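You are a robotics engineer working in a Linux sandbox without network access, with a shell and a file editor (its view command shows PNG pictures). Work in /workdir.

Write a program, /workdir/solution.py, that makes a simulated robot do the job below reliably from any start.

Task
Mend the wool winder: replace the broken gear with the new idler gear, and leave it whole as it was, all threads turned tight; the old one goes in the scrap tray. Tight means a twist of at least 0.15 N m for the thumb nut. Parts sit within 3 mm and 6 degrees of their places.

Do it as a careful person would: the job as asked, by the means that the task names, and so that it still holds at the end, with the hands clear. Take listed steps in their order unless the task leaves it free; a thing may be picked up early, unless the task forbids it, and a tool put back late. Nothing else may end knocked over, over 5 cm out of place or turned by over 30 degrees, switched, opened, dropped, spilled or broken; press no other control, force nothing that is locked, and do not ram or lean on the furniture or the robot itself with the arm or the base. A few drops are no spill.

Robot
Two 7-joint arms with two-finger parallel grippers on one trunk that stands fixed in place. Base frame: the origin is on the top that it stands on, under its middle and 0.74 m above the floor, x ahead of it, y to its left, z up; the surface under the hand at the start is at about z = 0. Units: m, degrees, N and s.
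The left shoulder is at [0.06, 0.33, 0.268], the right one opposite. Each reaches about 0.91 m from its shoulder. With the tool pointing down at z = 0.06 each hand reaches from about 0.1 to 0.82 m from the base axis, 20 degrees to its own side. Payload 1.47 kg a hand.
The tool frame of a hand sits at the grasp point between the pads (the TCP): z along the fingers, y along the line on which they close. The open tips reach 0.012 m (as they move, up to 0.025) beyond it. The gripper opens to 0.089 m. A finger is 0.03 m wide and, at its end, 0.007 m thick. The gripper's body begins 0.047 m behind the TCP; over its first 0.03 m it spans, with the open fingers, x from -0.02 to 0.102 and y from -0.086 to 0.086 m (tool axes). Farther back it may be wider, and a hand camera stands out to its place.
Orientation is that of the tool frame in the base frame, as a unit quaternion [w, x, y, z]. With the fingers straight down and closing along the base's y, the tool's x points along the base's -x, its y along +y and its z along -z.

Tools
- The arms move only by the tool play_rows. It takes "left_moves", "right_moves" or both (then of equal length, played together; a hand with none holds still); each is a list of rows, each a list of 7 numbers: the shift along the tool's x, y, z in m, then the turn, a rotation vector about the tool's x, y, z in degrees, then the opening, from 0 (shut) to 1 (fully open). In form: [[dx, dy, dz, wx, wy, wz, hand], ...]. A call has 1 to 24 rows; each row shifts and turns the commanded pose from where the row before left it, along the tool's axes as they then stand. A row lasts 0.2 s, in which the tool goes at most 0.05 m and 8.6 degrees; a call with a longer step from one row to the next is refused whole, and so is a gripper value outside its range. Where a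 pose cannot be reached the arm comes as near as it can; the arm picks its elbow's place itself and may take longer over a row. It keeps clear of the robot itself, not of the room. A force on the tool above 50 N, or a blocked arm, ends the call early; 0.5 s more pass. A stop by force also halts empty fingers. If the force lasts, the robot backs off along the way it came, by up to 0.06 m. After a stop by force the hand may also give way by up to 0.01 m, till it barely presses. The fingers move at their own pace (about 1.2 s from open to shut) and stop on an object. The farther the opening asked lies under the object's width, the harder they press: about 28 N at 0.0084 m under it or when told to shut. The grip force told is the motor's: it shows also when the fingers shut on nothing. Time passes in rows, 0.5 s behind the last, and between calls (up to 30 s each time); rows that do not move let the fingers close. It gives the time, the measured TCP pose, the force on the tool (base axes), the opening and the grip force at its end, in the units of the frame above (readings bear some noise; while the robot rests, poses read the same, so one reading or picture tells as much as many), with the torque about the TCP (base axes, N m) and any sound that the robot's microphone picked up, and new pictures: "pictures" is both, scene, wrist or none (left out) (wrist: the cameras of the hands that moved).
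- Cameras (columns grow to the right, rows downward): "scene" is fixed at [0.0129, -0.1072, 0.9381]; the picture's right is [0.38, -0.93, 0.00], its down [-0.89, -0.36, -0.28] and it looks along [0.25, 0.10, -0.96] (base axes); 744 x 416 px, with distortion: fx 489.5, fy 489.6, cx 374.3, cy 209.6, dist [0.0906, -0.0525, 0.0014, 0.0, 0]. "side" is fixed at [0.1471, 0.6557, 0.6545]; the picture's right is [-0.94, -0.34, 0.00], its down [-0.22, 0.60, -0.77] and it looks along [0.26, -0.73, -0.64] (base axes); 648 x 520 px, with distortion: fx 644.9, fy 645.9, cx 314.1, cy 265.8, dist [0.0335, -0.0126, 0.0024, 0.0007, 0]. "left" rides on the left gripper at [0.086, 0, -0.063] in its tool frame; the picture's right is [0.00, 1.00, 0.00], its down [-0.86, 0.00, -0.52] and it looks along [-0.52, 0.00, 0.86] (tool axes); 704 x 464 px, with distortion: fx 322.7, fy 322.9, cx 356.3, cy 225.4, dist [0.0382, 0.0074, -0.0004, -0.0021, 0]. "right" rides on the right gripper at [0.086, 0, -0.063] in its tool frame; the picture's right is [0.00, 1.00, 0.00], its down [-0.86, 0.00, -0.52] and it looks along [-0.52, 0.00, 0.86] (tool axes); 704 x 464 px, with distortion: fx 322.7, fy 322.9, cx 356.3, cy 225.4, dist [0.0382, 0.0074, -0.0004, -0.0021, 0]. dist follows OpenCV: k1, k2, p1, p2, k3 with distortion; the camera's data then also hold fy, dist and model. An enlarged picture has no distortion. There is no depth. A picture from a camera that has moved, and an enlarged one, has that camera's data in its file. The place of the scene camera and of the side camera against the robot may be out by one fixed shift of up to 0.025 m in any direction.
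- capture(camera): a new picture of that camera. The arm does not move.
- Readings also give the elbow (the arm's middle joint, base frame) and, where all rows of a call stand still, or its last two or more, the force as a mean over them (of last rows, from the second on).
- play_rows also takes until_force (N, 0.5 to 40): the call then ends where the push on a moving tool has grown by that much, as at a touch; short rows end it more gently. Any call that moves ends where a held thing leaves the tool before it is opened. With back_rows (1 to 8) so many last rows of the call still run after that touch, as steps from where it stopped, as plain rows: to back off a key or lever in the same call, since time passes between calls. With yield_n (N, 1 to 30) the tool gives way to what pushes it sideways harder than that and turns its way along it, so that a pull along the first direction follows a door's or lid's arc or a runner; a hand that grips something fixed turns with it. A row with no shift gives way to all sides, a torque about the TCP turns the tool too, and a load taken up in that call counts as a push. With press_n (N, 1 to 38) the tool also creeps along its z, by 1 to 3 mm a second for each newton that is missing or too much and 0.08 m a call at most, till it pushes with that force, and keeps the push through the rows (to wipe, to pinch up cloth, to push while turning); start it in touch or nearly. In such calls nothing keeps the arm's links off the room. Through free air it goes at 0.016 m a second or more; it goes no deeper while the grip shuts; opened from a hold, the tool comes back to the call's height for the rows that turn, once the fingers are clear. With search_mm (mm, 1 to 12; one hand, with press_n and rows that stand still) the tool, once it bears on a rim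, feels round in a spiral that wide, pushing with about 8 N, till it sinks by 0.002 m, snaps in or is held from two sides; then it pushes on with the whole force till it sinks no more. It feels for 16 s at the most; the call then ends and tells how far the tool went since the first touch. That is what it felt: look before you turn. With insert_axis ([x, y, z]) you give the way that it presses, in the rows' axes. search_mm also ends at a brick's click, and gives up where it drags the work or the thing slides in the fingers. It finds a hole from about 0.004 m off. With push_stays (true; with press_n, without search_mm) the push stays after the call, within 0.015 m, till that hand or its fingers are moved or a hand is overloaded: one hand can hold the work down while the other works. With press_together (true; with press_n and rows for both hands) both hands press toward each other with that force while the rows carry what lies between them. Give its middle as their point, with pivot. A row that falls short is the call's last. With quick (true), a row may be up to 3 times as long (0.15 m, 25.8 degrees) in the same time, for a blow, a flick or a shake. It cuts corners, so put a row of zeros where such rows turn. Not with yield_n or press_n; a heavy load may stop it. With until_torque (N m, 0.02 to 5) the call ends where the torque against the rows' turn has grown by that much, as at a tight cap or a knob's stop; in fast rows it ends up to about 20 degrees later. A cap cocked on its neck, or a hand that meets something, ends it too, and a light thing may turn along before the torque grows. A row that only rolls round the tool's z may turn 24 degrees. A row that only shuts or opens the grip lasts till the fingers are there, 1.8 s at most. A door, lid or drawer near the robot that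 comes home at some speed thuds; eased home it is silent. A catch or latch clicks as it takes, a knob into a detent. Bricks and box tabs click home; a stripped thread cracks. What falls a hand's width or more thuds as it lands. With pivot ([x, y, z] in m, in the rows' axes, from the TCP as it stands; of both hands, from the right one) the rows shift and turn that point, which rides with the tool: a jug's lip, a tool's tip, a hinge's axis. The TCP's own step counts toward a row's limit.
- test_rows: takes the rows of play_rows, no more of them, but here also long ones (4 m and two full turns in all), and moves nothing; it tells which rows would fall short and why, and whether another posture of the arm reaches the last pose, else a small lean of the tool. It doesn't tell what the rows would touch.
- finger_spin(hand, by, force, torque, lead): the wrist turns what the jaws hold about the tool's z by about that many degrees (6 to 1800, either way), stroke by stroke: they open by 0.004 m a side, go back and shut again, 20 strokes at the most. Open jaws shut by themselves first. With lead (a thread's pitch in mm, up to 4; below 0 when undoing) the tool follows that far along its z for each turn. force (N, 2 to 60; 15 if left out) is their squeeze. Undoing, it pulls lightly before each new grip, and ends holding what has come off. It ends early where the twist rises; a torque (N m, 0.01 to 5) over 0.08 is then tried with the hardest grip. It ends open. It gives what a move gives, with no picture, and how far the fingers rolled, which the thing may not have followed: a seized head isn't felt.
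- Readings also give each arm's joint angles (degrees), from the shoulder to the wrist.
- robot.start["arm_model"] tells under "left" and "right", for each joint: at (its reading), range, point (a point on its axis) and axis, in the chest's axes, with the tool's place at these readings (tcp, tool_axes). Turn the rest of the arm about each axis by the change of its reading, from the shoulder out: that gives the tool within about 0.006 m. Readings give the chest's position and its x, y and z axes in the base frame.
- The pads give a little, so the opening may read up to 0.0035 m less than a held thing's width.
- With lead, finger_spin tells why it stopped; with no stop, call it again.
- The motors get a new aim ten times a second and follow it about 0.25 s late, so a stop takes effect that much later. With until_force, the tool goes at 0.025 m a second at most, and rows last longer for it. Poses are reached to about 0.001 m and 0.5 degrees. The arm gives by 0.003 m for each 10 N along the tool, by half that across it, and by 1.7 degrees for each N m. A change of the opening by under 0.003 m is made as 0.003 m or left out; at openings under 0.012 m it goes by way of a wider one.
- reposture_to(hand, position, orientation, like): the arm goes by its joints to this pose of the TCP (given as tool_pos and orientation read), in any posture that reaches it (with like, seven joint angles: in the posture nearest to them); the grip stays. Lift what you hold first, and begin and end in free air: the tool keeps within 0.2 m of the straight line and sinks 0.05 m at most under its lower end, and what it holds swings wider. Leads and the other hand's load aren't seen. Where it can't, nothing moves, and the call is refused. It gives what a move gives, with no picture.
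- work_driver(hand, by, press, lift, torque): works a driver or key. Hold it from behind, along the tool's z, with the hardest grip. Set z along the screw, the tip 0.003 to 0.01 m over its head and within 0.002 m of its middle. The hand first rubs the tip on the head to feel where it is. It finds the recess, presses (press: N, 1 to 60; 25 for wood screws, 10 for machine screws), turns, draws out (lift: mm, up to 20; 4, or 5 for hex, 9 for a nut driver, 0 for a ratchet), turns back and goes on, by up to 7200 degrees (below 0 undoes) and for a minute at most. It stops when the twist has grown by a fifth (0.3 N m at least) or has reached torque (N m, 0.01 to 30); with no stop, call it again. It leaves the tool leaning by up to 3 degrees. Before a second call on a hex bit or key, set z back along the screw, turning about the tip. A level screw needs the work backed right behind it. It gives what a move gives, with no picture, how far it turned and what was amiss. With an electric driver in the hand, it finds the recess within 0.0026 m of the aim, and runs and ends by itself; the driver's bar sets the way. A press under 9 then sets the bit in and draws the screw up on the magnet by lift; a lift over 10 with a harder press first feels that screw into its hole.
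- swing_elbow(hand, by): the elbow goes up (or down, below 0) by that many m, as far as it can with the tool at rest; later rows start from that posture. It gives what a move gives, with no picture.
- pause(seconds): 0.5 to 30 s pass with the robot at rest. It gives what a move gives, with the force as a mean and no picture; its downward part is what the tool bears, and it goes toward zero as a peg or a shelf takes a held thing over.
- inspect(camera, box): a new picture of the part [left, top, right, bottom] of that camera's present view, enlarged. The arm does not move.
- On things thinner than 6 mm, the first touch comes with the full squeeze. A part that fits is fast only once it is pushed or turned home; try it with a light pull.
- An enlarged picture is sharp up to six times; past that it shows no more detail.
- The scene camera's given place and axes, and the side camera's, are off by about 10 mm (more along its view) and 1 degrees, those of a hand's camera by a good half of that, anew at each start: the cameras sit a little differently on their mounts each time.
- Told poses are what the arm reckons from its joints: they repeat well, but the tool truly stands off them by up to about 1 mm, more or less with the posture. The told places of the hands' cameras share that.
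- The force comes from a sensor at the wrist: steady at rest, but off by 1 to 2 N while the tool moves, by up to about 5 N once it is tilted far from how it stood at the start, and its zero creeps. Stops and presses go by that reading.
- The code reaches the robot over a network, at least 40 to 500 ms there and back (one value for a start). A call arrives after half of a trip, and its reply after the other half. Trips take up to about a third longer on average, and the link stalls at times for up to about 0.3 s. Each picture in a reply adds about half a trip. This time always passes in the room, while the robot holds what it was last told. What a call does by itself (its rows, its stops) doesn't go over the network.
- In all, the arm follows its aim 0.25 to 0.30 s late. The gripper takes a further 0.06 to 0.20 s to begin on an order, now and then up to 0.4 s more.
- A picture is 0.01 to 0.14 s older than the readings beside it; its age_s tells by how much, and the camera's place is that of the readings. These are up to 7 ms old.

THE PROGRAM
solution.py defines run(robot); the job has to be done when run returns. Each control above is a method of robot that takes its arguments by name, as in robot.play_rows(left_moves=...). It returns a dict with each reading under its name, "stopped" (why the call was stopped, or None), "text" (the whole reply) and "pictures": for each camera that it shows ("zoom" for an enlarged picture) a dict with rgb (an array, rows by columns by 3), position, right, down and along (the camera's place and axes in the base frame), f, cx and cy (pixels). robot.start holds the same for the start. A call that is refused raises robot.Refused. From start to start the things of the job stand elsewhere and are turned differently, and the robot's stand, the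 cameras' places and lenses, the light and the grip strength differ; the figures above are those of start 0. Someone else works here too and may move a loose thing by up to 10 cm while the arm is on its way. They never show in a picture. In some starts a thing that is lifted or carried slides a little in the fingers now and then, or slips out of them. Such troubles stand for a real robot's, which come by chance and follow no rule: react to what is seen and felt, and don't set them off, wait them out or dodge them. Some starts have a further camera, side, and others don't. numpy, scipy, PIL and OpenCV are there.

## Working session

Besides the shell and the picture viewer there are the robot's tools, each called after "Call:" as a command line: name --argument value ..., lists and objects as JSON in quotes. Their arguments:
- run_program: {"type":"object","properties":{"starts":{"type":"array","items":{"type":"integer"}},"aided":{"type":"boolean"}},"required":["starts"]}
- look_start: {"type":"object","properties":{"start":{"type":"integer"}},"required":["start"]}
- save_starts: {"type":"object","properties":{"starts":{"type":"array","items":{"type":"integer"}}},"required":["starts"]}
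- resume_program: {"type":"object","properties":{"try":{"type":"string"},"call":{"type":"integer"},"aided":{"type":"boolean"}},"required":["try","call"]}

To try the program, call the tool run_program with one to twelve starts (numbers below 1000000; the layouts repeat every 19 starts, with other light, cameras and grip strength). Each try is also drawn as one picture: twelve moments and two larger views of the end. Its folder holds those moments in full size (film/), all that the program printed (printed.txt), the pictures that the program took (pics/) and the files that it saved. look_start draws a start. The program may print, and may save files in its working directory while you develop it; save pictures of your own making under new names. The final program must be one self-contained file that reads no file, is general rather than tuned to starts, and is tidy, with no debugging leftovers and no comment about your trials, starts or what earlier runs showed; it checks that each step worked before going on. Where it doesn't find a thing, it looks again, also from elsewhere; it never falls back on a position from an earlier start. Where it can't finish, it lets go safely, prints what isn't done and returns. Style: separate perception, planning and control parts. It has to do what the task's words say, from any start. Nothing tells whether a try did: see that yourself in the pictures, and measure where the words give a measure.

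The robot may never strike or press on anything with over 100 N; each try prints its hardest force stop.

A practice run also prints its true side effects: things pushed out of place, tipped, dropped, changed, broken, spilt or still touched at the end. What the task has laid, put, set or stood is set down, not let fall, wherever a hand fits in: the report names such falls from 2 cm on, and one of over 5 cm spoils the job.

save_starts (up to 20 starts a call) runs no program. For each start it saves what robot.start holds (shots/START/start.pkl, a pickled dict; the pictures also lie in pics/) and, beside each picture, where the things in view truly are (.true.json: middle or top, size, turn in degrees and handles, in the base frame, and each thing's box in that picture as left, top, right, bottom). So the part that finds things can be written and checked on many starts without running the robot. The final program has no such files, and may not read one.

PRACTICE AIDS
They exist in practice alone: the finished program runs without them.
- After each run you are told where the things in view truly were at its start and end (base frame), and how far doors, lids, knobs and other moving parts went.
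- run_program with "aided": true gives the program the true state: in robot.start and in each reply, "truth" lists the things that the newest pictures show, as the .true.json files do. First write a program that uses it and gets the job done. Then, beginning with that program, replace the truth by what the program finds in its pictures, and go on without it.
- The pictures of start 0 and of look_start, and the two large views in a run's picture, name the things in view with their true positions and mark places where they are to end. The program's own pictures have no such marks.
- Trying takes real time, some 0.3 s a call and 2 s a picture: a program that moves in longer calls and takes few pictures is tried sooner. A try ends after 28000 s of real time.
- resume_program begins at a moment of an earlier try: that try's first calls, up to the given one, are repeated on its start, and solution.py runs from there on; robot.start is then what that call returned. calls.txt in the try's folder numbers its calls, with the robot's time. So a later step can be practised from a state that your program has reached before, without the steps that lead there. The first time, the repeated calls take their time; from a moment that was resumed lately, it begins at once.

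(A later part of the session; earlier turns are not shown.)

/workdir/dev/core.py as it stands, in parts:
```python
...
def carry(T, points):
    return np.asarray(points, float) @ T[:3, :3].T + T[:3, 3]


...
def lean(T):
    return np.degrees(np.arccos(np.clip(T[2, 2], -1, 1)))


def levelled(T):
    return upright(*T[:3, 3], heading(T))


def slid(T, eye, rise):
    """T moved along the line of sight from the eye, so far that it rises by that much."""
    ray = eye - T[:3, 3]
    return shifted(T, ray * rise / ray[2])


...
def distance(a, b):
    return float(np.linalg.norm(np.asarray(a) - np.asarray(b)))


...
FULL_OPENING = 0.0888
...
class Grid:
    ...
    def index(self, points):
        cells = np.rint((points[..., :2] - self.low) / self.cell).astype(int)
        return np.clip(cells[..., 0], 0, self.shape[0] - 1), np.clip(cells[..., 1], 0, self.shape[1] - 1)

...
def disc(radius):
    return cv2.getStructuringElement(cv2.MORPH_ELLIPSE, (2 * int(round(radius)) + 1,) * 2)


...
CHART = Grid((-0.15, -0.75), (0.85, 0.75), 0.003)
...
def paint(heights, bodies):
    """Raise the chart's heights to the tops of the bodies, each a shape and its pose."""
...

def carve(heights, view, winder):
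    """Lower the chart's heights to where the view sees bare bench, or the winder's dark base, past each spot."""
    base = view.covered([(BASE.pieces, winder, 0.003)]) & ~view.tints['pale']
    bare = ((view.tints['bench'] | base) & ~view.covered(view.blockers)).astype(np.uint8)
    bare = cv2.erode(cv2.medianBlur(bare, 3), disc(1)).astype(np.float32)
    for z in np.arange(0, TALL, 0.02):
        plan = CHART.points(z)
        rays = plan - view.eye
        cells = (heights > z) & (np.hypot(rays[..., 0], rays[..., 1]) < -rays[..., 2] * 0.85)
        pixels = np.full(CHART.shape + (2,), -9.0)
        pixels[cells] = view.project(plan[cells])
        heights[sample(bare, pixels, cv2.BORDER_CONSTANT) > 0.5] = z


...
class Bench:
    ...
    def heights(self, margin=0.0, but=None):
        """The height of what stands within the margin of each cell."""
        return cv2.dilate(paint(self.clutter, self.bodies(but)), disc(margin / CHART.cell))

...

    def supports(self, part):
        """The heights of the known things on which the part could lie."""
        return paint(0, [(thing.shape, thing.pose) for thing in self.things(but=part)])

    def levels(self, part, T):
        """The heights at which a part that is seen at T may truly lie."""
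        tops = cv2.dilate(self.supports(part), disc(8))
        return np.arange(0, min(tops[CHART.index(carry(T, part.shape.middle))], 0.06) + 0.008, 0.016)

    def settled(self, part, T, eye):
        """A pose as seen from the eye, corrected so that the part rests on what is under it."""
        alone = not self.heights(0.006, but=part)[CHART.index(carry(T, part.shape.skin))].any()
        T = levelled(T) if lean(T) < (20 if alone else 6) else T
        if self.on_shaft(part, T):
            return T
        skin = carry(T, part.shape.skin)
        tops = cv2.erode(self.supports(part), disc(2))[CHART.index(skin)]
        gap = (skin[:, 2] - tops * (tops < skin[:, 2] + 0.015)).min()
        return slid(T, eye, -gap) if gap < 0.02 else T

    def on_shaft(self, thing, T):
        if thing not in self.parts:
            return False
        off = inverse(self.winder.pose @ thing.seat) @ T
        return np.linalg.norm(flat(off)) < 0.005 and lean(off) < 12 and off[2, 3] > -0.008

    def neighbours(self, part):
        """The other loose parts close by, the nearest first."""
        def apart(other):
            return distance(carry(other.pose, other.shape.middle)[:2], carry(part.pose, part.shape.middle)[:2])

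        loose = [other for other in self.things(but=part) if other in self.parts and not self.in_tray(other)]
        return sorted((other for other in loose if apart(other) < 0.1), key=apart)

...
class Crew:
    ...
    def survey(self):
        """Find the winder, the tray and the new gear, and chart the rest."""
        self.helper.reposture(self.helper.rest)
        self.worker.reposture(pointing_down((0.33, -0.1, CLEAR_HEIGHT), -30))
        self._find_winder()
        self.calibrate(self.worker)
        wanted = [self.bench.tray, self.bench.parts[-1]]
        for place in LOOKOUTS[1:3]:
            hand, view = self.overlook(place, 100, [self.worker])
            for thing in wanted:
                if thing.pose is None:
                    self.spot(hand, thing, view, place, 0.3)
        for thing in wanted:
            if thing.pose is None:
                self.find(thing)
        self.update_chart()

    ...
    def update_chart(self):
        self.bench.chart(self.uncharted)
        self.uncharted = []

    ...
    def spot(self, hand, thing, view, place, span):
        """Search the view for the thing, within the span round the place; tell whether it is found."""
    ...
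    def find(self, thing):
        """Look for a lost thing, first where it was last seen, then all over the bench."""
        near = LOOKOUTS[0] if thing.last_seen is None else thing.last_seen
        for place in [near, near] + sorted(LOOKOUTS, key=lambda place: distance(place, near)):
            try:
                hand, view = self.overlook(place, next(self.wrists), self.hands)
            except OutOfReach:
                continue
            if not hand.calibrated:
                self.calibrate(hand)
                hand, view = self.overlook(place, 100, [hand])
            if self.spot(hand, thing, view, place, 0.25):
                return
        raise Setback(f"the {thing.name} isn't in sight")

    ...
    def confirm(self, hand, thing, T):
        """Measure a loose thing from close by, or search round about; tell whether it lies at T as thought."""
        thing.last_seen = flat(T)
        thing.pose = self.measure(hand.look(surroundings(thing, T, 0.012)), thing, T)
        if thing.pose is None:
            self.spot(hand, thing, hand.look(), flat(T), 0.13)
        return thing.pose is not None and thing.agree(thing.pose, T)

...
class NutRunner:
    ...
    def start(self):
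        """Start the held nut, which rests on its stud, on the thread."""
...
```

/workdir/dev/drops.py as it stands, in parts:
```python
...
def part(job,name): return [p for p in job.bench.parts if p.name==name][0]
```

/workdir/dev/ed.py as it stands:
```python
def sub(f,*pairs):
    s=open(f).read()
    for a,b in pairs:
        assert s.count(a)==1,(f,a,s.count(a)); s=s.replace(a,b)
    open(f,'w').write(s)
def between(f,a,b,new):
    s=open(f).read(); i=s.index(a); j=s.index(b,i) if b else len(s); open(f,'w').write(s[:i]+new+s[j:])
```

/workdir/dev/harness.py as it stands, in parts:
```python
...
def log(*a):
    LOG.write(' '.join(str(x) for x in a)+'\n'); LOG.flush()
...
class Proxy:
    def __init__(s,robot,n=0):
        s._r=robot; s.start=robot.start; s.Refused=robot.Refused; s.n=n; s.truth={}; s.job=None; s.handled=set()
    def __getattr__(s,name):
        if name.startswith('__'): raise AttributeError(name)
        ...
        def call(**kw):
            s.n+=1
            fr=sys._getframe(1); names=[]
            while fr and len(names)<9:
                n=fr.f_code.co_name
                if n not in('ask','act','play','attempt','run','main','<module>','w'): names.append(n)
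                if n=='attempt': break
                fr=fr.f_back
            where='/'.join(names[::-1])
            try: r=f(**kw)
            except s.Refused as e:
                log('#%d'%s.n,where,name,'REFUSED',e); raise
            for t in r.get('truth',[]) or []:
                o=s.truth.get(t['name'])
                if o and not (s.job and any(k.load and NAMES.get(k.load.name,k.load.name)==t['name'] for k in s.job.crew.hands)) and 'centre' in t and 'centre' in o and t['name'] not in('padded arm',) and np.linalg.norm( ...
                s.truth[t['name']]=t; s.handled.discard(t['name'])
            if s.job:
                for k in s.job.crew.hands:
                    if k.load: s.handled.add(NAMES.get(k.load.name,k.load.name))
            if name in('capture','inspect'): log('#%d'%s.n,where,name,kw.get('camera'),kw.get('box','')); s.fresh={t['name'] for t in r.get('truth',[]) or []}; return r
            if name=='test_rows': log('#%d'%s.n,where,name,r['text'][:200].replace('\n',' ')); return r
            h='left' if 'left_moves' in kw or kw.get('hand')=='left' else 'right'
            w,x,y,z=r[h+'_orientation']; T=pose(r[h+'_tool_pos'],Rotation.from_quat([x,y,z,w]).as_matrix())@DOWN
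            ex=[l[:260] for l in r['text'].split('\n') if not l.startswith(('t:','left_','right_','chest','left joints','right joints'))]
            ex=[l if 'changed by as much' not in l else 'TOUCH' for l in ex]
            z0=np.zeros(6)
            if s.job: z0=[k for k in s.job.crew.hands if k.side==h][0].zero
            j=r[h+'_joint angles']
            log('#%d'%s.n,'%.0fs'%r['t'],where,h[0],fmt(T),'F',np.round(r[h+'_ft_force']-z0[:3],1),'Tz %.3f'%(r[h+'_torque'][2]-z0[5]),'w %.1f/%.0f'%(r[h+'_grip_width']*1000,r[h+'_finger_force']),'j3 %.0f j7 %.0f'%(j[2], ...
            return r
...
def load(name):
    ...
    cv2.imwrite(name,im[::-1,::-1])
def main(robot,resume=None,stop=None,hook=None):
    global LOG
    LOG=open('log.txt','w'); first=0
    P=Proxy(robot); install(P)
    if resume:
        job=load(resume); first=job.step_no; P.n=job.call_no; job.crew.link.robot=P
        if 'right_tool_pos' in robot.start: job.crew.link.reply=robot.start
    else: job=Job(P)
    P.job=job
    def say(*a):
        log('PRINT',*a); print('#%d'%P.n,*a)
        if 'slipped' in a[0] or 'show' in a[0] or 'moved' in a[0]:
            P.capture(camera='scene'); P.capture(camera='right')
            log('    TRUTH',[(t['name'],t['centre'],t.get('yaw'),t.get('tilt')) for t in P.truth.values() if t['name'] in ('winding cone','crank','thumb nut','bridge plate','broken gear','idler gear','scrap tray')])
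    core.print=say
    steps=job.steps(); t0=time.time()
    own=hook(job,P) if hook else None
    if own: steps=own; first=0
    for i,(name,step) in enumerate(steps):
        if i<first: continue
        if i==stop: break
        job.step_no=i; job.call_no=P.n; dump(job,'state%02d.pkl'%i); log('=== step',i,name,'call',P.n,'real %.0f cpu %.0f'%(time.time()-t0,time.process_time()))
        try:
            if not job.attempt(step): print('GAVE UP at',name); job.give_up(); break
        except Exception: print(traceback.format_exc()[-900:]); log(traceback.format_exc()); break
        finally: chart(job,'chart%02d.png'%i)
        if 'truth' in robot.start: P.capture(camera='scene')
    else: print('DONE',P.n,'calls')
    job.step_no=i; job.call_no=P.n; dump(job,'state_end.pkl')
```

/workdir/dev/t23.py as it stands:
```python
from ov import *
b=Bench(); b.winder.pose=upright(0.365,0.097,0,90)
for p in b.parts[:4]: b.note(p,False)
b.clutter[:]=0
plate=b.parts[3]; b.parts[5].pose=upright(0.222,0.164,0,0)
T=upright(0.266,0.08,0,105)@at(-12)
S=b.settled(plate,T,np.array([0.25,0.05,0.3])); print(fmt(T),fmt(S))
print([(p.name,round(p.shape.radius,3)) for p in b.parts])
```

```bash
cd /workdir/dev; cat > e.py <<'EOF'
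from ed import *
between('p6_plan.py','    def supports(self','    def on_shaft(','''    def levels(self, part, T):
        """The heights at which a part that is seen at T may truly lie."""
        tops = cv2.dilate(tops_of(self.things(but=part)), disc(8))
        return np.arange(0, min(tops[CHART.index(carry(T, part.shape.middle))], 0.06) + 0.008, 0.016)

    def settled(self, part, T, eye):
        """A pose as seen from the eye, corrected so that the part rests on what is under it.

        Other parts count as under it only where that fits its height better, since it may have pushed them away."""
        alone = not self.heights(0.006, but=part)[CHART.index(carry(T, part.shape.skin))].any()
        T = levelled(T) if lean(T) < (20 if alone else 6) else T
        if self.on_shaft(part, T):
            return T
        skin, things = carry(T, part.shape.skin), self.things(but=part)
        gaps = []
        for supports in (things, [thing for thing in things if thing not in self.parts]):
            tops = cv2.erode(tops_of(supports), disc(2))[CHART.index(skin)]
            gaps.append((skin[:, 2] - tops * (tops < skin[:, 2] + 0.015)).min())
        gap = min(gaps, key=abs)
        return slid(T, eye, -gap) if gap < 0.02 else T

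''')
sub('p6_plan.py',('''def carve(heights''','''def tops_of(things):
    return paint(0, [(thing.shape, thing.pose) for thing in things])


def carve(heights'''),
('''            return distance(carry(other.pose, other.shape.middle)[:2], carry(part.pose, part.shape.middle)[:2])
''','''            middles = [carry(thing.pose, thing.shape.middle)[:2] for thing in (part, other)]
            return distance(*middles) - part.shape.radius - other.shape.radius
'''),('apart(other) < 0.1)','apart(other) < 0.05)'))
sub('p8_crew.py',('''        """Look for a lost thing, first where it was last seen, then all over the bench."""''',
'''        """Look for a lost thing, first where it was last seen, then all over the bench; gives the hand that sees it."""'''),
('''            if self.spot(hand, thing, view, place, 0.25):
                return
''','''            if self.spot(hand, thing, view, place, 0.25):
                return hand
'''),
('''        if thing.pose is None:
            self.find(thing)
            self.update_chart()
''','''        """Find the thing if it is lost, and look again at the parts round it, which its fall may have pushed."""
        if thing.pose is None:
            hand = self.find(thing)
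            for other in self.bench.neighbours(thing):
                T = other.pose
                if not self.confirm(hand, other, T) and other.pose is None:
                    other.pose = T
            self.update_chart()
'''))
sub('harness.py',('''            try: r=f(**kw)
''','''            try:
                key=[k for k in kw if k.endswith('_moves')]
                hand=s.job and key and [h for h in s.job.crew.hands if h.side==key[0][:-6]][0]
                if name=='play_rows' and s.p and hand.load and 'travel' in names and s.left>0 and s.rng.random()<s.p:
                    rows=kw[key[0]]; k=int(s.rng.integers(0,len(rows))); s.left-=1
                    op=min(1,(hand.width+0.012)/FULL_OPENING)
                    more=(rows[k:]+[[0]*7]*3)[:3]
                    f(**{key[0]:(rows[:k]+[r[:6]+[op] for r in more])[-24:] if k<=21 else rows[:21]+[r[:6]+[op] for r in rows[21:24]]})
                    f(**{key[0]:[[0]*6+[op]]*2}); r=f(**{key[0]:[[0]*6+[rows[0][6]]]}); s.n+=2
                    log('    STRESS DROP',hand.load.name,'row',k,'of',len(rows))
                else: r=f(**kw)
'''),('s.handled=set()\n','s.handled=set(); s.p=0\n'),
('def main(robot,resume=None,stop=None,hook=None):','def main(robot,resume=None,stop=None,hook=None,p=0,most=4,seed=0):'),
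('    P.job=job\n','    P.job=job; P.p=p; P.left=most; P.rng=np.random.default_rng(int(np.asarray(robot.start["pictures"]["scene"]["rgb"] if "scene" in robot.start.get("pictures",{}) else 0).sum())+seed)\n'))
EOF
python3 e.py; sh mkcore.sh; awk 'length>120' core.py; python3 t23.py; cat > ../solution.py <<'EOF'
import sys; sys.path.insert(0,'/workdir/dev'); import harness
def run(robot): harness.main(robot,p=0.25)
EOF
```

```text
(269.11 68.41 0.00 | 0.0 0.0 105.0) (269.11 68.42 -0.10 | 0.0 0.0 105.0)
[('cone', np.float64(0.054)), ('crank', np.float64(0.031)), ('thumb nut', np.float64(0.014)), ('bridge plate', np.float64(0.082)), ('broken gear', np.float64(0.026)), ('new gear', np.float64(0.026))]
```

Call:
run_program --starts '[3001,3002,3003,3004,3005,3006]' --aided true

```text
start 3001: the program ran to its end; ended at 467 s after 271 calls; force stops 0; side effects: none; picture: runs/053_start3001/film.png
truly, at the start (base frame, m): drive gear middle [0.365, 0.045, 0.043], turned -90.0 degrees; spindle gear middle [0.365, -0.039, 0.042], turned -90.0 degrees; idler gear middle [0.243, 0.202, 0.006], turned 37.0 degrees; bridge plate middle [0.365, 0.009, 0.036], turned -90.0 degrees; thumb nut middle [0.365, -0.003, 0.048], turned -90.0 degrees; crank middle [0.365, 0.058, 0.077], turned -90.0 degrees; winding cone middle [0.365, -0.043, 0.104], turned -90.0 degrees; broken gear middle [0.365, -0.003, 0.024], turned -90.0 degrees; dish top [0.248, -0.189, 0.004], turned -75.0 degrees; wool winder leaflet middle [0.537, -0.086, 0.133], turned -87.0 degrees; scrap tray middle [0.248, -0.189, 0.009], turned -75.0 degrees; finial middle [0.355, 0.34, 0.015], turned 180.0 degrees; padded arm middle [0.272, 0.404, 0.007], turned -93.0 degrees; bust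 section middle [0.408, 0.45, 0.04], turned -100.0 degrees
truly, at the end (base frame, m): drive gear middle [0.365, 0.045, 0.043], turned -90.0 degrees; spindle gear middle [0.365, -0.039, 0.042], turned -90.0 degrees; idler gear middle [0.365, -0.003, 0.024], turned 150.0 degrees; bridge plate middle [0.286, -0.21, 0.023], turned -129.0 degrees; thumb nut middle [0.298, -0.082, 0.007], turned 178.0 degrees; crank middle [0.256, 0.09, 0.019], turned -89.0 degrees; winding cone middle [0.186, -0.005, 0.048], turned -135.0 degrees; broken gear middle [0.249, -0.187, 0.01], turned -120.0 degrees; dish top [0.247, -0.189, 0.004], turned -75.0 degrees; padded arm middle [0.274, 0.484, 0.007], turned -86.0 degrees; bust section middle [0.408, 0.45, 0.04], turned -100.0 degrees; dress form foot middle [0.335, 0.6, 0.013], turned -90.0 degrees; padded arm middle [0.272, 0.404, 0.007], turned -93.0 degrees; finial middle [0.355, 0.34, 0.015], turned 180.0 degrees; waist section middle [0.265, 0.73, 0.013], turned -105.0 degrees
#170 Setback: the new gear slipped out of the fingers.
#211 Setback: the bridge plate slipped out of the fingers.
#219 Setback: no hand can get at the bridge plate.
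#250 Setback: the thumb nut slipped out of the fingers.
#253 Setback: no hand can get at the bridge plate.
#260 Setback: no hand can get at the bridge plate.
#264 Setback: no hand can get at the bridge plate.
#269 Setback: no hand can get at the bridge plate.
GAVE UP at fit the bridge plate

start 3002: the program ran to its end; ended at 903 s after 404 calls; force stops 0; side effects: none; picture: runs/053_start3002/film.png
truly, at the start (base frame, m): drive gear middle [0.365, 0.045, 0.043], turned -90.0 degrees; spindle gear middle [0.365, -0.039, 0.042], turned -90.0 degrees; idler gear middle [0.249, 0.238, 0.006], turned 18.0 degrees; bridge plate middle [0.365, 0.009, 0.036], turned -90.0 degrees; thumb nut middle [0.365, -0.003, 0.048], turned -90.0 degrees; crank middle [0.365, 0.058, 0.077], turned -90.0 degrees; winding cone middle [0.365, -0.043, 0.104], turned -90.0 degrees; broken gear middle [0.365, -0.003, 0.024], turned -90.0 degrees; dish top [0.225, -0.19, 0.004], turned -75.0 degrees; wool winder leaflet middle [0.567, 0.053, 0.133], turned -104.0 degrees; scrap tray middle [0.225, -0.19, 0.009], turned -75.0 degrees; finial middle [0.355, 0.34, 0.015], turned 180.0 degrees; padded arm middle [0.272, 0.404, 0.007], turned -93.0 degrees
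truly, at the end (base frame, m): drive gear middle [0.365, 0.045, 0.043], turned -91.0 degrees; spindle gear middle [0.365, -0.039, 0.042], turned -90.0 degrees; idler gear middle [0.365, -0.003, 0.024], turned 30.0 degrees; bridge plate middle [0.365, 0.009, 0.036], turned -90.0 degrees; thumb nut middle [0.365, -0.003, 0.047], turned 18.0 degrees; crank middle [0.365, 0.058, 0.077], turned -91.0 degrees; winding cone middle [0.365, -0.043, 0.104], turned -90.0 degrees; broken gear middle [0.23, -0.199, 0.01], turned -117.0 degrees; dish top [0.225, -0.19, 0.004], turned -75.0 degrees; padded arm middle [0.274, 0.484, 0.007], turned -86.0 degrees; bust section middle [0.408, 0.45, 0.04], turned -100.0 degrees; dress form foot middle [0.335, 0.6, 0.013], turned -90.0 degrees; padded arm middle [0.272, 0.404, 0.007], turned -93.0 degrees; finial middle [0.355, 0.34, 0.015], turned 180.0 degrees; waist section middle [0.265, 0.73, 0.013], turned -105.0 degrees
#60 Setback: the crank didn't meet the surface where it should.
#67 Setback: the crank didn't meet the surface where it should.
#74 Setback: the crank didn't meet the surface where it should.
#81 Setback: the crank didn't meet the surface where it should.
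#86 Setback: the crank slipped out of the fingers.
#171 Setback: the thumb nut slipped out of the fingers.
#218 Setback: the broken gear slipped out of the fingers.
#235 Setback: the new gear slipped out of the fingers.
DONE 404 calls

start 3003: the program ran to its end; ended at 362 s after 203 calls; force stops 0; side effects: none; picture: runs/053_start3003/film.png
truly, at the start (base frame, m): drive gear middle [0.315, 0.095, 0.043], turned -90.0 degrees; idler gear middle [0.226, 0.13, 0.006], turned 143.0 degrees; bridge plate middle [0.315, 0.059, 0.036], turned -90.0 degrees; thumb nut middle [0.315, 0.047, 0.048], turned -90.0 degrees; crank middle [0.315, 0.108, 0.077], turned -90.0 degrees; winding cone middle [0.315, 0.007, 0.104], turned -90.0 degrees; broken gear middle [0.315, 0.047, 0.024], turned -90.0 degrees; dish top [0.295, -0.158, 0.004], turned -56.0 degrees; wool winder leaflet middle [0.56, 0.047, 0.133], turned -85.0 degrees; scrap tray middle [0.295, -0.158, 0.009], turned -56.0 degrees; finial middle [0.305, 0.39, 0.015], turned 180.0 degrees
truly, at the end (base frame, m): drive gear middle [0.315, 0.095, 0.043], turned -91.0 degrees; spindle gear middle [0.315, 0.011, 0.042], turned -90.0 degrees; idler gear middle [0.226, 0.13, 0.006], turned 143.0 degrees; bridge plate middle [0.315, 0.059, 0.036], turned -90.0 degrees; thumb nut middle [0.414, -0.333, 0.011], turned -78.0 degrees; crank middle [0.21, 0.03, 0.019], turned -135.0 degrees; winding cone middle [0.15, -0.067, 0.048], turned -90.0 degrees; broken gear middle [0.315, 0.047, 0.024], turned -90.0 degrees; dish top [0.46, -0.345, 0.004], turned -152.0 degrees; bust section middle [0.358, 0.5, 0.04], turned -100.0 degrees; padded arm middle [0.224, 0.534, 0.007],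 turned -86.0 degrees; padded arm middle [0.222, 0.454, 0.007], turned -93.0 degrees; finial middle [0.305, 0.39, 0.015], turned 180.0 degrees; dress form foot middle [0.285, 0.65, 0.013], turned -90.0 degrees
#123 Setback: the thumb nut slipped out of the fingers.
#147 Setback: the thumb nut was moved.
#170 Setback: the thumb nut didn't meet the surface where it should.
#177 Setback: the thumb nut didn't meet the surface where it should.
#184 Setback: the thumb nut didn't meet the surface where it should.
#191 Setback: the thumb nut didn't meet the surface where it should.
#196 Setback: the thumb nut slipped out of the fingers.
GAVE UP at take off the thumb nut

start 3004: the program ran to its end; ended at 629 s after 288 calls; force stops 0; side effects: none; picture: runs/053_start3004/film.png
truly, at the start (base frame, m): drive gear middle [0.365, -0.005, 0.043], turned -90.0 degrees; idler gear middle [0.441, 0.041, 0.006], turned -99.0 degrees; bridge plate middle [0.365, -0.041, 0.036], turned -90.0 degrees; thumb nut middle [0.365, -0.053, 0.048], turned -90.0 degrees; crank middle [0.365, 0.008, 0.077], turned -90.0 degrees; winding cone middle [0.365, -0.093, 0.104], turned -90.0 degrees; broken gear middle [0.365, -0.053, 0.024], turned -90.0 degrees; dish top [0.37, -0.308, 0.004], turned -58.0 degrees; scrap tray middle [0.37, -0.308, 0.009], turned -58.0 degrees; wool winder leaflet middle [0.617, -0.079, 0.133], turned -94.0 degrees; finial middle [0.355, 0.29, 0.015], turned 180.0 degrees
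truly, at the end (base frame, m): drive gear middle [0.365, -0.005, 0.043], turned -90.0 degrees; spindle gear middle [0.365, -0.089, 0.042], turned -90.0 degrees; idler gear middle [0.365, -0.053, 0.024], turned 149.0 degrees; bridge plate middle [0.365, -0.04, 0.036], turned -90.0 degrees; thumb nut middle [0.333, -0.074, 0.023], turned 125.0 degrees; crank middle [0.258, 0.03, 0.019], turned -91.0 degrees; winding cone middle [0.186, -0.076, 0.048], turned -130.0 degrees; broken gear middle [0.369, -0.308, 0.01], turned 165.0 degrees; dish top [0.37, -0.308, 0.004], turned -58.0 degrees; dress form foot middle [0.335, 0.55, 0.013], turned -90.0 degrees; padded arm middle [0.273, 0.434, 0.007], turned -86.0 degrees; bust section middle [0.408, 0.4, 0.04], turned -100.0 degrees; padded arm middle [0.272, 0.354, 0.007], turned -93.0 degrees; hip section middle [0.385, 0.69, 0.023], turned -78.0 degrees
#43 Setback: the cone slipped out of the fingers.
#64 Setback: the cone slipped out of the fingers.
#247 Setback: the thumb nut slipped out of the fingers.
#254 Setback: no hand can get at the thumb nut.
#259 Setback: no hand can get at the thumb nut.
#263 Setback: no hand can get at the thumb nut.
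#274 Setback: the thumb nut was moved.
#281 Setback: no hand can get at the thumb nut.
#285 Setback: no hand can get at the thumb nut.
GAVE UP at fit the thumb nut

start 3005: the program ran to its end; ended at 765 s after 387 calls; force stops 0; side effects: none; picture: runs/053_start3005/film.png
truly, at the start (base frame, m): drive gear middle [0.265, -0.055, 0.043], turned -90.0 degrees; spindle gear middle [0.265, -0.139, 0.042], turned -90.0 degrees; idler gear middle [0.212, 0.091, 0.006], turned 32.0 degrees; bridge plate middle [0.265, -0.091, 0.036], turned -90.0 degrees; thumb nut middle [0.265, -0.103, 0.048], turned -90.0 degrees; crank middle [0.265, -0.042, 0.077], turned -90.0 degrees; winding cone middle [0.265, -0.143, 0.104], turned -90.0 degrees; broken gear middle [0.265, -0.103, 0.024], turned -90.0 degrees; dish top [0.234, -0.363, 0.004], turned -89.0 degrees; wool winder leaflet middle [0.456, 0.0, 0.133], turned -80.0 degrees; scrap tray middle [0.234, -0.363, 0.009], turned -89.0 degrees; finial middle [0.255, 0.24, 0.015], turned 180.0 degrees
truly, at the end (base frame, m): drive gear middle [0.265, -0.055, 0.043], turned -90.0 degrees; spindle gear middle [0.265, -0.139, 0.042], turned -90.0 degrees; idler gear middle [0.265, -0.103, 0.024], turned 51.0 degrees; bridge plate middle [0.265, -0.09, 0.036], turned -90.0 degrees; thumb nut middle [0.265, -0.103, 0.047], turned 87.0 degrees; crank middle [0.265, -0.041, 0.077], turned -90.0 degrees; winding cone middle [0.265, -0.143, 0.104], turned -90.0 degrees; broken gear middle [0.234, -0.364, 0.01], turned -165.0 degrees; dish top [0.234, -0.363, 0.004], turned -89.0 degrees; square pole middle [0.295, 0.75, 0.12], turned -90.0 degrees; dress form foot middle [0.235, 0.5,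 0.013], turned -90.0 degrees; hip section middle [0.285, 0.64, 0.023], turned -78.0 degrees; dress form leaflet middle [0.524, 0.5, 0.133], turned -90.0 degrees; bust section middle [0.308, 0.35, 0.04], turned -100.0 degrees; waist section middle [0.165, 0.63, 0.013], turned -105.0 degrees; scrap tray middle [0.234, -0.363, 0.009], turned -89.0 degrees
#125 Setback: the thumb nut slipped out of the fingers.
#335 Setback: the cone slipped out of the fingers.
DONE 387 calls

start 3006: the program ran to its end; ended at 600 s after 292 calls; force stops 0; side effects: none; picture: runs/053_start3006/film.png
truly, at the start (base frame, m): drive gear middle [0.265, -0.055, 0.043], turned -90.0 degrees; idler gear middle [0.07, 0.084, 0.006], turned 139.0 degrees; bridge plate middle [0.265, -0.091, 0.036], turned -90.0 degrees; thumb nut middle [0.265, -0.103, 0.048], turned -90.0 degrees; crank middle [0.265, -0.041, 0.077], turned -90.0 degrees; winding cone middle [0.265, -0.143, 0.104], turned -90.0 degrees; broken gear middle [0.265, -0.103, 0.024], turned -90.0 degrees; dish top [0.201, -0.347, 0.004], turned -56.0 degrees; wool winder leaflet middle [0.468, -0.05, 0.133], turned -102.0 degrees; scrap tray middle [0.201, -0.347, 0.009], turned -56.0 degrees
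truly, at the end (base frame, m): drive gear middle [0.265, -0.055, 0.043], turned -90.0 degrees; spindle gear middle [0.265, -0.139, 0.042], turned -90.0 degrees; idler gear middle [0.265, -0.103, 0.024], turned -90.0 degrees; bridge plate middle [0.187, -0.089, 0.005], turned -82.0 degrees; thumb nut middle [0.181, 0.048, 0.007], turned -29.0 degrees; crank middle [0.343, -0.438, 0.01], turned -168.0 degrees; winding cone middle [0.329, 0.174, 0.048], turned -90.0 degrees; broken gear middle [0.202, -0.348, 0.01], turned -179.0 degrees; dish top [0.201, -0.347, 0.004], turned -56.0 degrees; dress form foot middle [0.235, 0.5, 0.013], turned -90.0 degrees; dress form leaflet middle [0.524, 0.5, 0.133], turned -90.0 degrees; bust section middle [0.308, 0.35, 0.04], turned -100.0 degrees; padded arm middle [0.173, 0.384, 0.007], turned -86.0 degrees; scrap tray middle [0.201, -0.347, 0.009], turned -56.0 degrees
#59 Setback: the crank slipped out of the fingers.
#226 Setback: the bridge plate slipped out of the fingers.
#247 Setback: the bridge plate slipped out of the fingers.
#269 Setback: the thumb nut slipped out of the fingers.
#272 Setback: no hand can get at the bridge plate.
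#278 Setback: no hand can get at the bridge plate.
#283 Setback: no hand can get at the bridge plate.
#288 Setback: no hand can get at the bridge plate.
GAVE UP at fit the bridge plate
```

```bash
cd /workdir; cat dev/seg.sh; sh dev/seg.sh 053_start3002 48 68 test_rows 210
```

```text
# usage: seg.sh run from to [exclude] [width]
awk -v a=$2 -v b=$3 '/^#[0-9]+/{n=substr($1,2)+0} n>=a&&n<=b' /workdir/runs/$1/log.txt | grep -vE "${4:-inspect|every row is in reach}" | sed -E 's/ +/ /g; s/ fits ([0-9]+) / f\1 /; s/take_upright\/take\///; s/approach\/travel\///; s/-0\.0 /0 /g; s/ TRUE / T/; s/right hand out of reach.*/OOR/' | cut -c1-${5:-190}
#48 _run_module_as_main/_run_code capture scene 
=== step 2 take off the crank call 48 real 144 cpu 7
 rank 1 of 1 ('r (366.52 43.86 84.89 | 0.0 0.0 -78.7) pen 0.0 str 0.0', '') 0.0s
#50 93s lay_aside/take/take_off/go r (367.10 43.50 144.90 | -0.2 -0.3 -79.0) F [ 0. -0.2 0.2] Tz 0.010 w 38.0/0 j3 -1 j7 -50
#51 lay_aside/take/take_off/sight_winder/_view_of_seat/look inspect right [170, 77, 526, 312]
 fit winder (366.23 -3.91 0.46 | 0.0 0.1 90.1) score 0.88 n 932 mount 
#52 97s lay_aside/take/take_off/come_down/go r (366.00 44.90 84.90 | 0.0 0.2 -78.6) F [ 0. -0.4 0.3] Tz 0.010 w 38.0/0 j3 -1 j7 -51
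#53 99s lay_aside/take/take_off/close_on/set_opening r (366.00 44.80 85.00 | 0.0 0.2 -78.6) F [-0.1 -0.4 0.4] Tz 0.010 w 21.5/28 j3 -1 j7 -51
#54 101s lay_aside/take/take_off/lift r (365.40 44.20 105.00 | 0.0 0.2 -78.6) F [0.1 0. 0. ] Tz 0.010 w 21.5/28 j3 -0 j7 -51 heard: pop
 rank 693 of 960 ('r (257.93 76.80 26.59 | 0.1 0.2 -78.6) pen -2.1 str 0.0', '') 0.3s
#56 105s lay_aside/set_down/go r (259.00 77.30 66.70 | 0.1 0.2 -78.6) F [-0.1 -0.2 0.2] Tz 0.010 w 21.5/28 j3 6 j7 -36
#57 107s lay_aside/set_down/lower r (258.10 77.40 60.90 | 0.0 0.2 -78.6) F [ 0.2 -0.5 1.5] Tz 0.010 w 21.5/28 j3 2 j7 -37 TOUCH
#58 108s lay_aside/set_down/lower/feel_down r (258.10 77.60 60.90 | 0.0 0.2 -78.6) F [ 0.1 -0.1 1.3] Tz 0.000 w 21.5/28 j3 2 j7 -37 TOUCH
#59 110s lay_aside/set_down/lower/feel_down r (258.20 77.60 60.90 | 0.0 0.2 -78.6) F [ 0. -0.3 1.4] Tz 0.000 w 21.5/28 j3 2 j7 -37 TOUCH
#60 112s lay_aside/set_down/lower/feel_down r (258.20 77.70 60.90 | 0.0 0.2 -78.6) F [ 0.1 -0.2 1.1] Tz 0.010 w 21.5/28 j3 2 j7 -37 TOUCH
PRINT Setback: the crank didn't meet the surface where it should.
#61 114s back_off/lift r (258.10 77.00 101.30 | 0.0 0.2 -78.6) F [ 0. -0.2 0.1] Tz -0.010 w 21.5/28 j3 3 j7 -37
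 rank 693 of 960 ('r (257.93 76.80 26.59 | 0.1 0.2 -78.6) pen -2.1 str 0.0', '') 0.3s
#63 117s lay_aside/set_down/go r (258.30 76.30 66.00 | 0.0 0.2 -78.6) F [ 0.3 -0.3 0.2] Tz 0.000 w 21.5/28 j3 3 j7 -37
#64 119s lay_aside/set_down/lower r (258.50 76.90 60.90 | 0.0 0.2 -78.6) F [ 0. -0.5 1.2] Tz 0.010 w 21.5/28 j3 3 j7 -37 TOUCH
#65 120s lay_aside/set_down/lower/feel_down r (258.50 77.00 60.90 | 0.0 0.2 -78.6) F [ 0.3 -0.4 0.9] Tz 0.010 w 21.5/28 j3 3 j7 -37 TOUCH
#66 122s lay_aside/set_down/lower/feel_down r (258.60 77.10 60.90 | 0.0 0.2 -78.6) F [0.2 0. 0.8] Tz 0.010 w 21.5/28 j3 3 j7 -37 TOUCH
#67 124s lay_aside/set_down/lower/feel_down r (258.60 77.20 60.90 | 0.0 0.2 -78.6) F [ 0.2 -0.1 0.8] Tz 0.010 w 21.5/28 j3 3 j7 -37 TOUCH
PRINT Setback: the crank didn't meet the surface where it should.
#68 126s back_off/lift r (258.50 76.70 101.10 | 0.0 0.2 -78.6) F [-0.2 -0.1 0. ] Tz 0.010 w 21.5/27 j3 4 j7 -37
 rank 693 of 960 ('r (257.93 76.80 26.59 | 0.1 0.2 -78.6) pen -2.1 str 0.0', '') 0.3s
```

```bash
cd /workdir; sh dev/seg.sh 053_start3003 120 172 test_rows 200
```

```text
 STRESS DROP thumb nut row 7 of 14
#123 241s lay_aside/set_down/go r (375.90 -155.20 105.40 | 0.3 -0.1 -44.9) F [ 0.1 -0.2 0.1] Tz 0.000 w 3.5/0 j3 118 j7 -88
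PRINT Setback: the thumb nut slipped out of the fingers.
#124 say capture scene 
#125 say capture right 
 TRUTH [('idler gear', [0.226, 0.13, 0.006], 143.0, 0), ('bridge plate', [0.315, 0.059, 0.036], -90.0, 0), ('thumb nut', [0.315, -0.187, 0.011], 22.0, 180), ('crank', [0.21, 0.03, 0.019], -135.0, 0), 
#126 245s back_off/let_go r (375.40 -154.70 164.90 | 0.3 -0.1 -44.9) F [ 0.5 -0.2 -0.1] Tz 0.000 w 3.5/0 j3 127 j7 -85
 rank 46 of 54 ('r (391.08 -164.57 362.58 | 0.0 22.0 149.0) pen 0.0 str 0.0', '') 0.0s
#128 250s lay_aside/take/locate/find/overlook/go r (387.80 -162.20 362.30 | 0.2 17.3 -174.9) F [ 0.1 -0.2 0.3] Tz 0.010 w 88.9/0 j3 159 j7 42
#129 252s lay_aside/take/locate/find/overlook/go r (391.20 -164.70 363.00 | 0.0 22.0 149.0) F [ 0.5 -0.3 0.4] Tz 0.000 w 88.9/0 j3 157 j7 85
#130 254s lay_aside/take/locate/find/overlook/raise_elbow r (391.30 -164.30 362.10 | 0.1 22.0 149.1) F [ 0.4 -0.3 0.3] Tz 0.010 w 88.4/0 j3 168 j7 80 OOR
#131 lay_aside/take/locate/find/overlook/look capture right 
 cand thumb nut [(315, -188, 0)] 0.1s
#132 lay_aside/take/locate/find/spot/identify/look inspect right [345, 213, 462, 290]
 rec thumb nut OK (316.31 -187.56 -0.50 | 6.3 15.8 -165.5) d [ 2.24 0.36 -0.5 24.05 -6.17 -164.71] score 0.61 n 163 tint 0.59 f16 0.7s mid [ 314.3 -187.29 6.14] T[ 315. -187. 11.] yaw 22.0 tilt 180
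 rank 75 of 436 ('r (311.22 -183.62 36.58 | 14.6 0.0 -129.5) pen 2.8 str 0.0', (1, 0)) 0.2s
#134 260s lay_aside/take/pick_up/go r (299.50 -174.70 94.70 | 14.5 0.0 -129.7) F [0.5 0. 0.1] Tz -0.010 w 40.0/0 j3 136 j7 28
#135 262s lay_aside/take/pick_up/raise_elbow r (299.60 -174.20 94.80 | 14.5 0.1 -129.8) F [ 0.3 -0.4 0.3] Tz 0.010 w 40.0/0 j3 158 j7 18 OOR
#136 lay_aside/take/pick_up/confirm/look inspect right [304, 178, 430, 261]
 rec thumb nut OK (316.09 -185.61 1.19 | -11.9 7.2 -164.6) d [-2.07 1.98 -5.06 15.17 12.9 4.11] score 0.58 n 157 tint 0.83 f1 0.1s mid [ 315.65 -187.22 7.94] T[ 315. -187. 11.] yaw 22.0 tilt 180
 rank 28 of 516 ('r (310.22 -184.67 38.48 | -11.4 -14.7 129.4) pen 2.8 str 0.1', (-1, -15)) 0.3s
#138 267s lay_aside/take/pick_up/go r (301.20 -191.20 97.20 | -11.4 -14.9 129.6) F [ 0.2 -0.2 0.4] Tz 0.020 w 40.0/0 j3 142 j7 73
#139 268s lay_aside/take/pick_up/raise_elbow r (301.00 -191.30 97.00 | -11.4 -14.9 129.6) F [ 0.6 -0.1 0.1] Tz 0.030 w 40.0/0 j3 170 j7 54 OOR
#140 lay_aside/take/pick_up/confirm/look inspect right [297, 130, 435, 222]
 rec thumb nut NO (322.24 -184.49 10.59 | -9.5 23.7 -169.2) d [ 5.44 -1.62 4.76 1.19 -16.87 -3.94] score 0.28 n 144 tint 0.40 f1 0.1s mid [ 319.75 -186.13 16.87] T[ 315. -187. 11.] yaw 22.0 tilt 180
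#141 lay_aside/take/pick_up/confirm/look capture right 
 cand thumb nut [(314, -187, 0)] 0.0s
#142 lay_aside/take/pick_up/confirm/spot/identify/look inspect right [264, 94, 478, 235]
 rec thumb nut OK (317.14 -191.08 30.47 | 177.1 54.6 120.0) d [ 4.22 -5.33 30.47 62.69 111.93 -30.32] score 0.64 n 157 tint 0.61 f16 0.6s mid [ 320.27 -195.8 26.44] T[ 315. -187. 11.] yaw 22.0 tilt 18
 rank 8 of 180 ('r (319.95 -182.35 40.43 | 17.1 -14.4 131.3) pen 21.6 str 0.0', (1, -15)) 0.1s
#144 272s lay_aside/take/pick_up/go r (331.70 -170.00 98.10 | 17.2 -14.3 131.5) F [ 0.7 -0.2 0. ] Tz -0.010 w 40.0/0 j3 159 j7 66
#145 lay_aside/take/pick_up/confirm/look inspect right [308, 142, 425, 219]
 rec thumb nut OK (325.41 -189.15 35.67 | 176.8 56.3 119.8) d [11.83 -5.09 14.27 -1.39 -1.05 0.15] score 0.63 n 159 tint 0.58 f1 0.0s mid [ 328.63 -193.96 31.82] T[ 315. -187. 11.] yaw 22.0 tilt 180
#146 276s lay_aside/take/pick_up/come_down/go r (319.00 -181.50 40.50 | 17.3 -14.3 130.6) F [ 0.4 -0.3 0.3] Tz 0.000 w 40.0/0 j3 147 j7 60
#147 lay_aside/take/pick_up/between_fingers/look inspect right [293, 230, 446, 331]
 rec thumb nut OK (305.45 -179.89 10.24 | 161.3 68.7 114.8) d [ -7.11 3.57 -11.04 -7.67 -12. 8.76] score 0.51 n 85 tint 0.43 f1 0.1s mid [ 310.05 -184.53 7.85] T[ 315. -187. 11.] yaw 22.0 tilt 180
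PRINT Setback: the thumb nut was moved.
#148 say capture scene 
#149 say capture right 
 TRUTH [('idler gear', [0.226, 0.13, 0.006], 143.0, 0), ('bridge plate', [0.315, 0.059, 0.036], -90.0, 0), ('thumb nut', [0.315, -0.187, 0.011], 22.0, 180), ('crank', [0.21, 0.03, 0.019], -135.0, 0), 
#150 279s back_off/let_go r (331.80 -169.60 99.10 | 17.2 -14.3 130.6) F [ 0.9 -0.4 -0.2] Tz -0.020 w 40.0/0 j3 144 j7 67
 rank 44 of 54 ('r (324.31 -169.98 362.58 | 0.0 22.0 -129.8) pen 0.0 str 0.3', '') 0.0s
#152 285s lay_aside/take/locate/find/overlook/go r (324.70 -168.40 361.80 | 1.3 19.8 -135.3) F [0.1 0.3 0.3] Tz 0.000 w 88.9/0 j3 152 j7 18
#153 286s lay_aside/take/locate/find/overlook/go r (324.00 -168.80 362.00 | 0 21.8 -129.9) F [ 0.2 -0.1 0.5] Tz 0.010 w 88.9/0 j3 150 j7 13
#154 288s lay_aside/take/locate/find/overlook/raise_elbow r (323.70 -168.60 362.00 | 0.1 21.6 -129.9) F [0.3 0. 0.2] Tz 0.010 w 88.9/0 j3 171 j7 -17 OOR
#155 lay_aside/take/locate/find/overlook/look capture right 
 cand thumb nut [(314, -188, 0)] 0.1s
#156 lay_aside/take/locate/find/spot/identify/look inspect right [307, 189, 424, 266]
 rec thumb nut OK (314.10 -189.25 11.25 | 174.0 -1.1 -164.9) d [ 0.42 0.09 11.25 23.23 -176.33 -9.01] score 0.62 n 133 tint 0.62 f16 0.6s mid [ 313.78 -188.59 4.34] T[ 315. -187. 11.] yaw 22.0 tilt 18
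 rank 36 of 672 ('r (315.87 -186.15 34.98 | 0.0 -28.0 -142.5) pen 27.3 str 0.0', (1, -28)) 0.3s
#158 294s lay_aside/take/pick_up/go r (317.00 -186.30 94.50 | 0.1 -27.9 -142.3) F [ 0.6 -0.9 0.4] Tz -0.080 w 40.0/0 j3 138 j7 -6
#159 lay_aside/take/pick_up/confirm/look inspect right [295, 111, 433, 203]
 rec thumb nut OK (315.37 -187.56 18.07 | -179.7 -2.7 -164.9) d [ 0.52 0.52 -0.95 -6.47 -0.17 0.28] score 0.67 n 155 tint 0.83 f1 0.0s mid [ 315.07 -187.68 11.12] T[ 315. -187. 11.] yaw 22.0 tilt 180
#160 298s lay_aside/take/pick_up/come_down/go r (317.00 -185.90 34.80 | 0.1 -27.8 -142.3) F [ 0.7 -0.8 0.3] Tz -0.070 w 40.0/0 j3 144 j7 -11
#161 lay_aside/take/pick_up/between_fingers/look inspect right [300, 231, 436, 321]
 rec thumb nut OK (316.45 -186.11 18.74 | 179.5 3.6 -164.8) d [ 0.76 1.18 0.32 2.41 -5.82 -0. ] score 0.55 n 161 tint 0.75 f1 0.1s mid [ 316.85 -185.94 11.8 ] T[ 315. -187. 11.] yaw 22.0 tilt 180
#162 303s lay_aside/take/pick_up/close_on/set_opening r (316.90 -185.90 34.90 | -0.1 -27.8 -142.2) F [ 0.7 -0.8 0.7] Tz -0.050 w 26.0/28 j3 144 j7 -11
 MOVED scrap tray [0.292, -0.159, 0.009] -53.0 -> [0.292, -0.159, 0.023] -52.0 1
#163 305s lay_aside/take/pick_up/lift r (317.00 -185.90 50.00 | 0.2 -27.8 -142.3) F [ 0.7 -0.4 -1.3] Tz -0.050 w 26.0/28 j3 143 j7 -9
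 rank 198 of 960 ('r (387.80 -299.69 28.09 | 0.0 58.7 127.7) pen 0 str 0.1', '') 0.4s
 MOVED scrap tray [0.292, -0.159, 0.023] -52.0 -> [0.433, -0.298, 0.062] -143.0 86
#165 311s lay_aside/set_down/go r (387.40 -299.60 67.90 | 0.0 58.6 127.6) F [ 0.4 0.1 -0.4] Tz -0.040 w 26.0/28 j3 151 j7 158
#166 312s lay_aside/set_down/go r (387.40 -299.60 67.60 | 0.3 58.5 127.8) F [ 0.5 -0.1 -0.7] Tz -0.040 w 26.0/28 j3 151 j7 158
 MOVED scrap tray [0.433, -0.298, 0.062] -143.0 -> [0.433, -0.299, 0.05] -143.0 86
#167 314s lay_aside/set_down/lower r (387.60 -300.00 56.10 | 0.0 58.6 127.6) F [ 0.6 -0.3 1. ] Tz -0.010 w 26.0/28 j3 150 j7 161 TOUCH
#168 315s lay_aside/set_down/lower/feel_down r (387.50 -300.00 56.10 | 0.3 58.6 127.9) F [ 0.7 -0.2 1.1] Tz -0.030 w 26.0/28 j3 150 j7 161 TOUCH
#169 316s lay_aside/set_down/lower/feel_down r (387.50 -300.00 56.10 | 0.3 58.6 127.9) F [ 0.5 -0.2 1. ] Tz -0.020 w 26.0/28 j3 150 j7 161 TOUCH
#170 317s lay_aside/set_down/lower/feel_down r (387.50 -300.00 56.10 | 0.3 58.6 127.9) F [ 0.5 -0.1 1.2] Tz -0.020 w 26.0/28 j3 150 j7 161 TOUCH
PRINT Setback: the thumb nut didn't meet the surface where it should.
 MOVED scrap tray [0.433, -0.299, 0.05] -143.0 -> [0.433, -0.299, 0.09] -143.0 86
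#171 319s back_off/lift r (387.60 -299.80 95.60 | 0.3 58.5 127.8) F [ 0.3 0. -0.8] Tz -0.040 w 26.0/28 j3 148 j7 153
 rank 198 of 960 ('r (387.83 -299.66 28.09 | 0.0 58.7 127.6) pen -0.5 str 0.1', '') 0.4s
 MOVED scrap tray [0.433, -0.299, 0.09] -143.0 -> [0.433, -0.299, 0.062] -143.0 86
```

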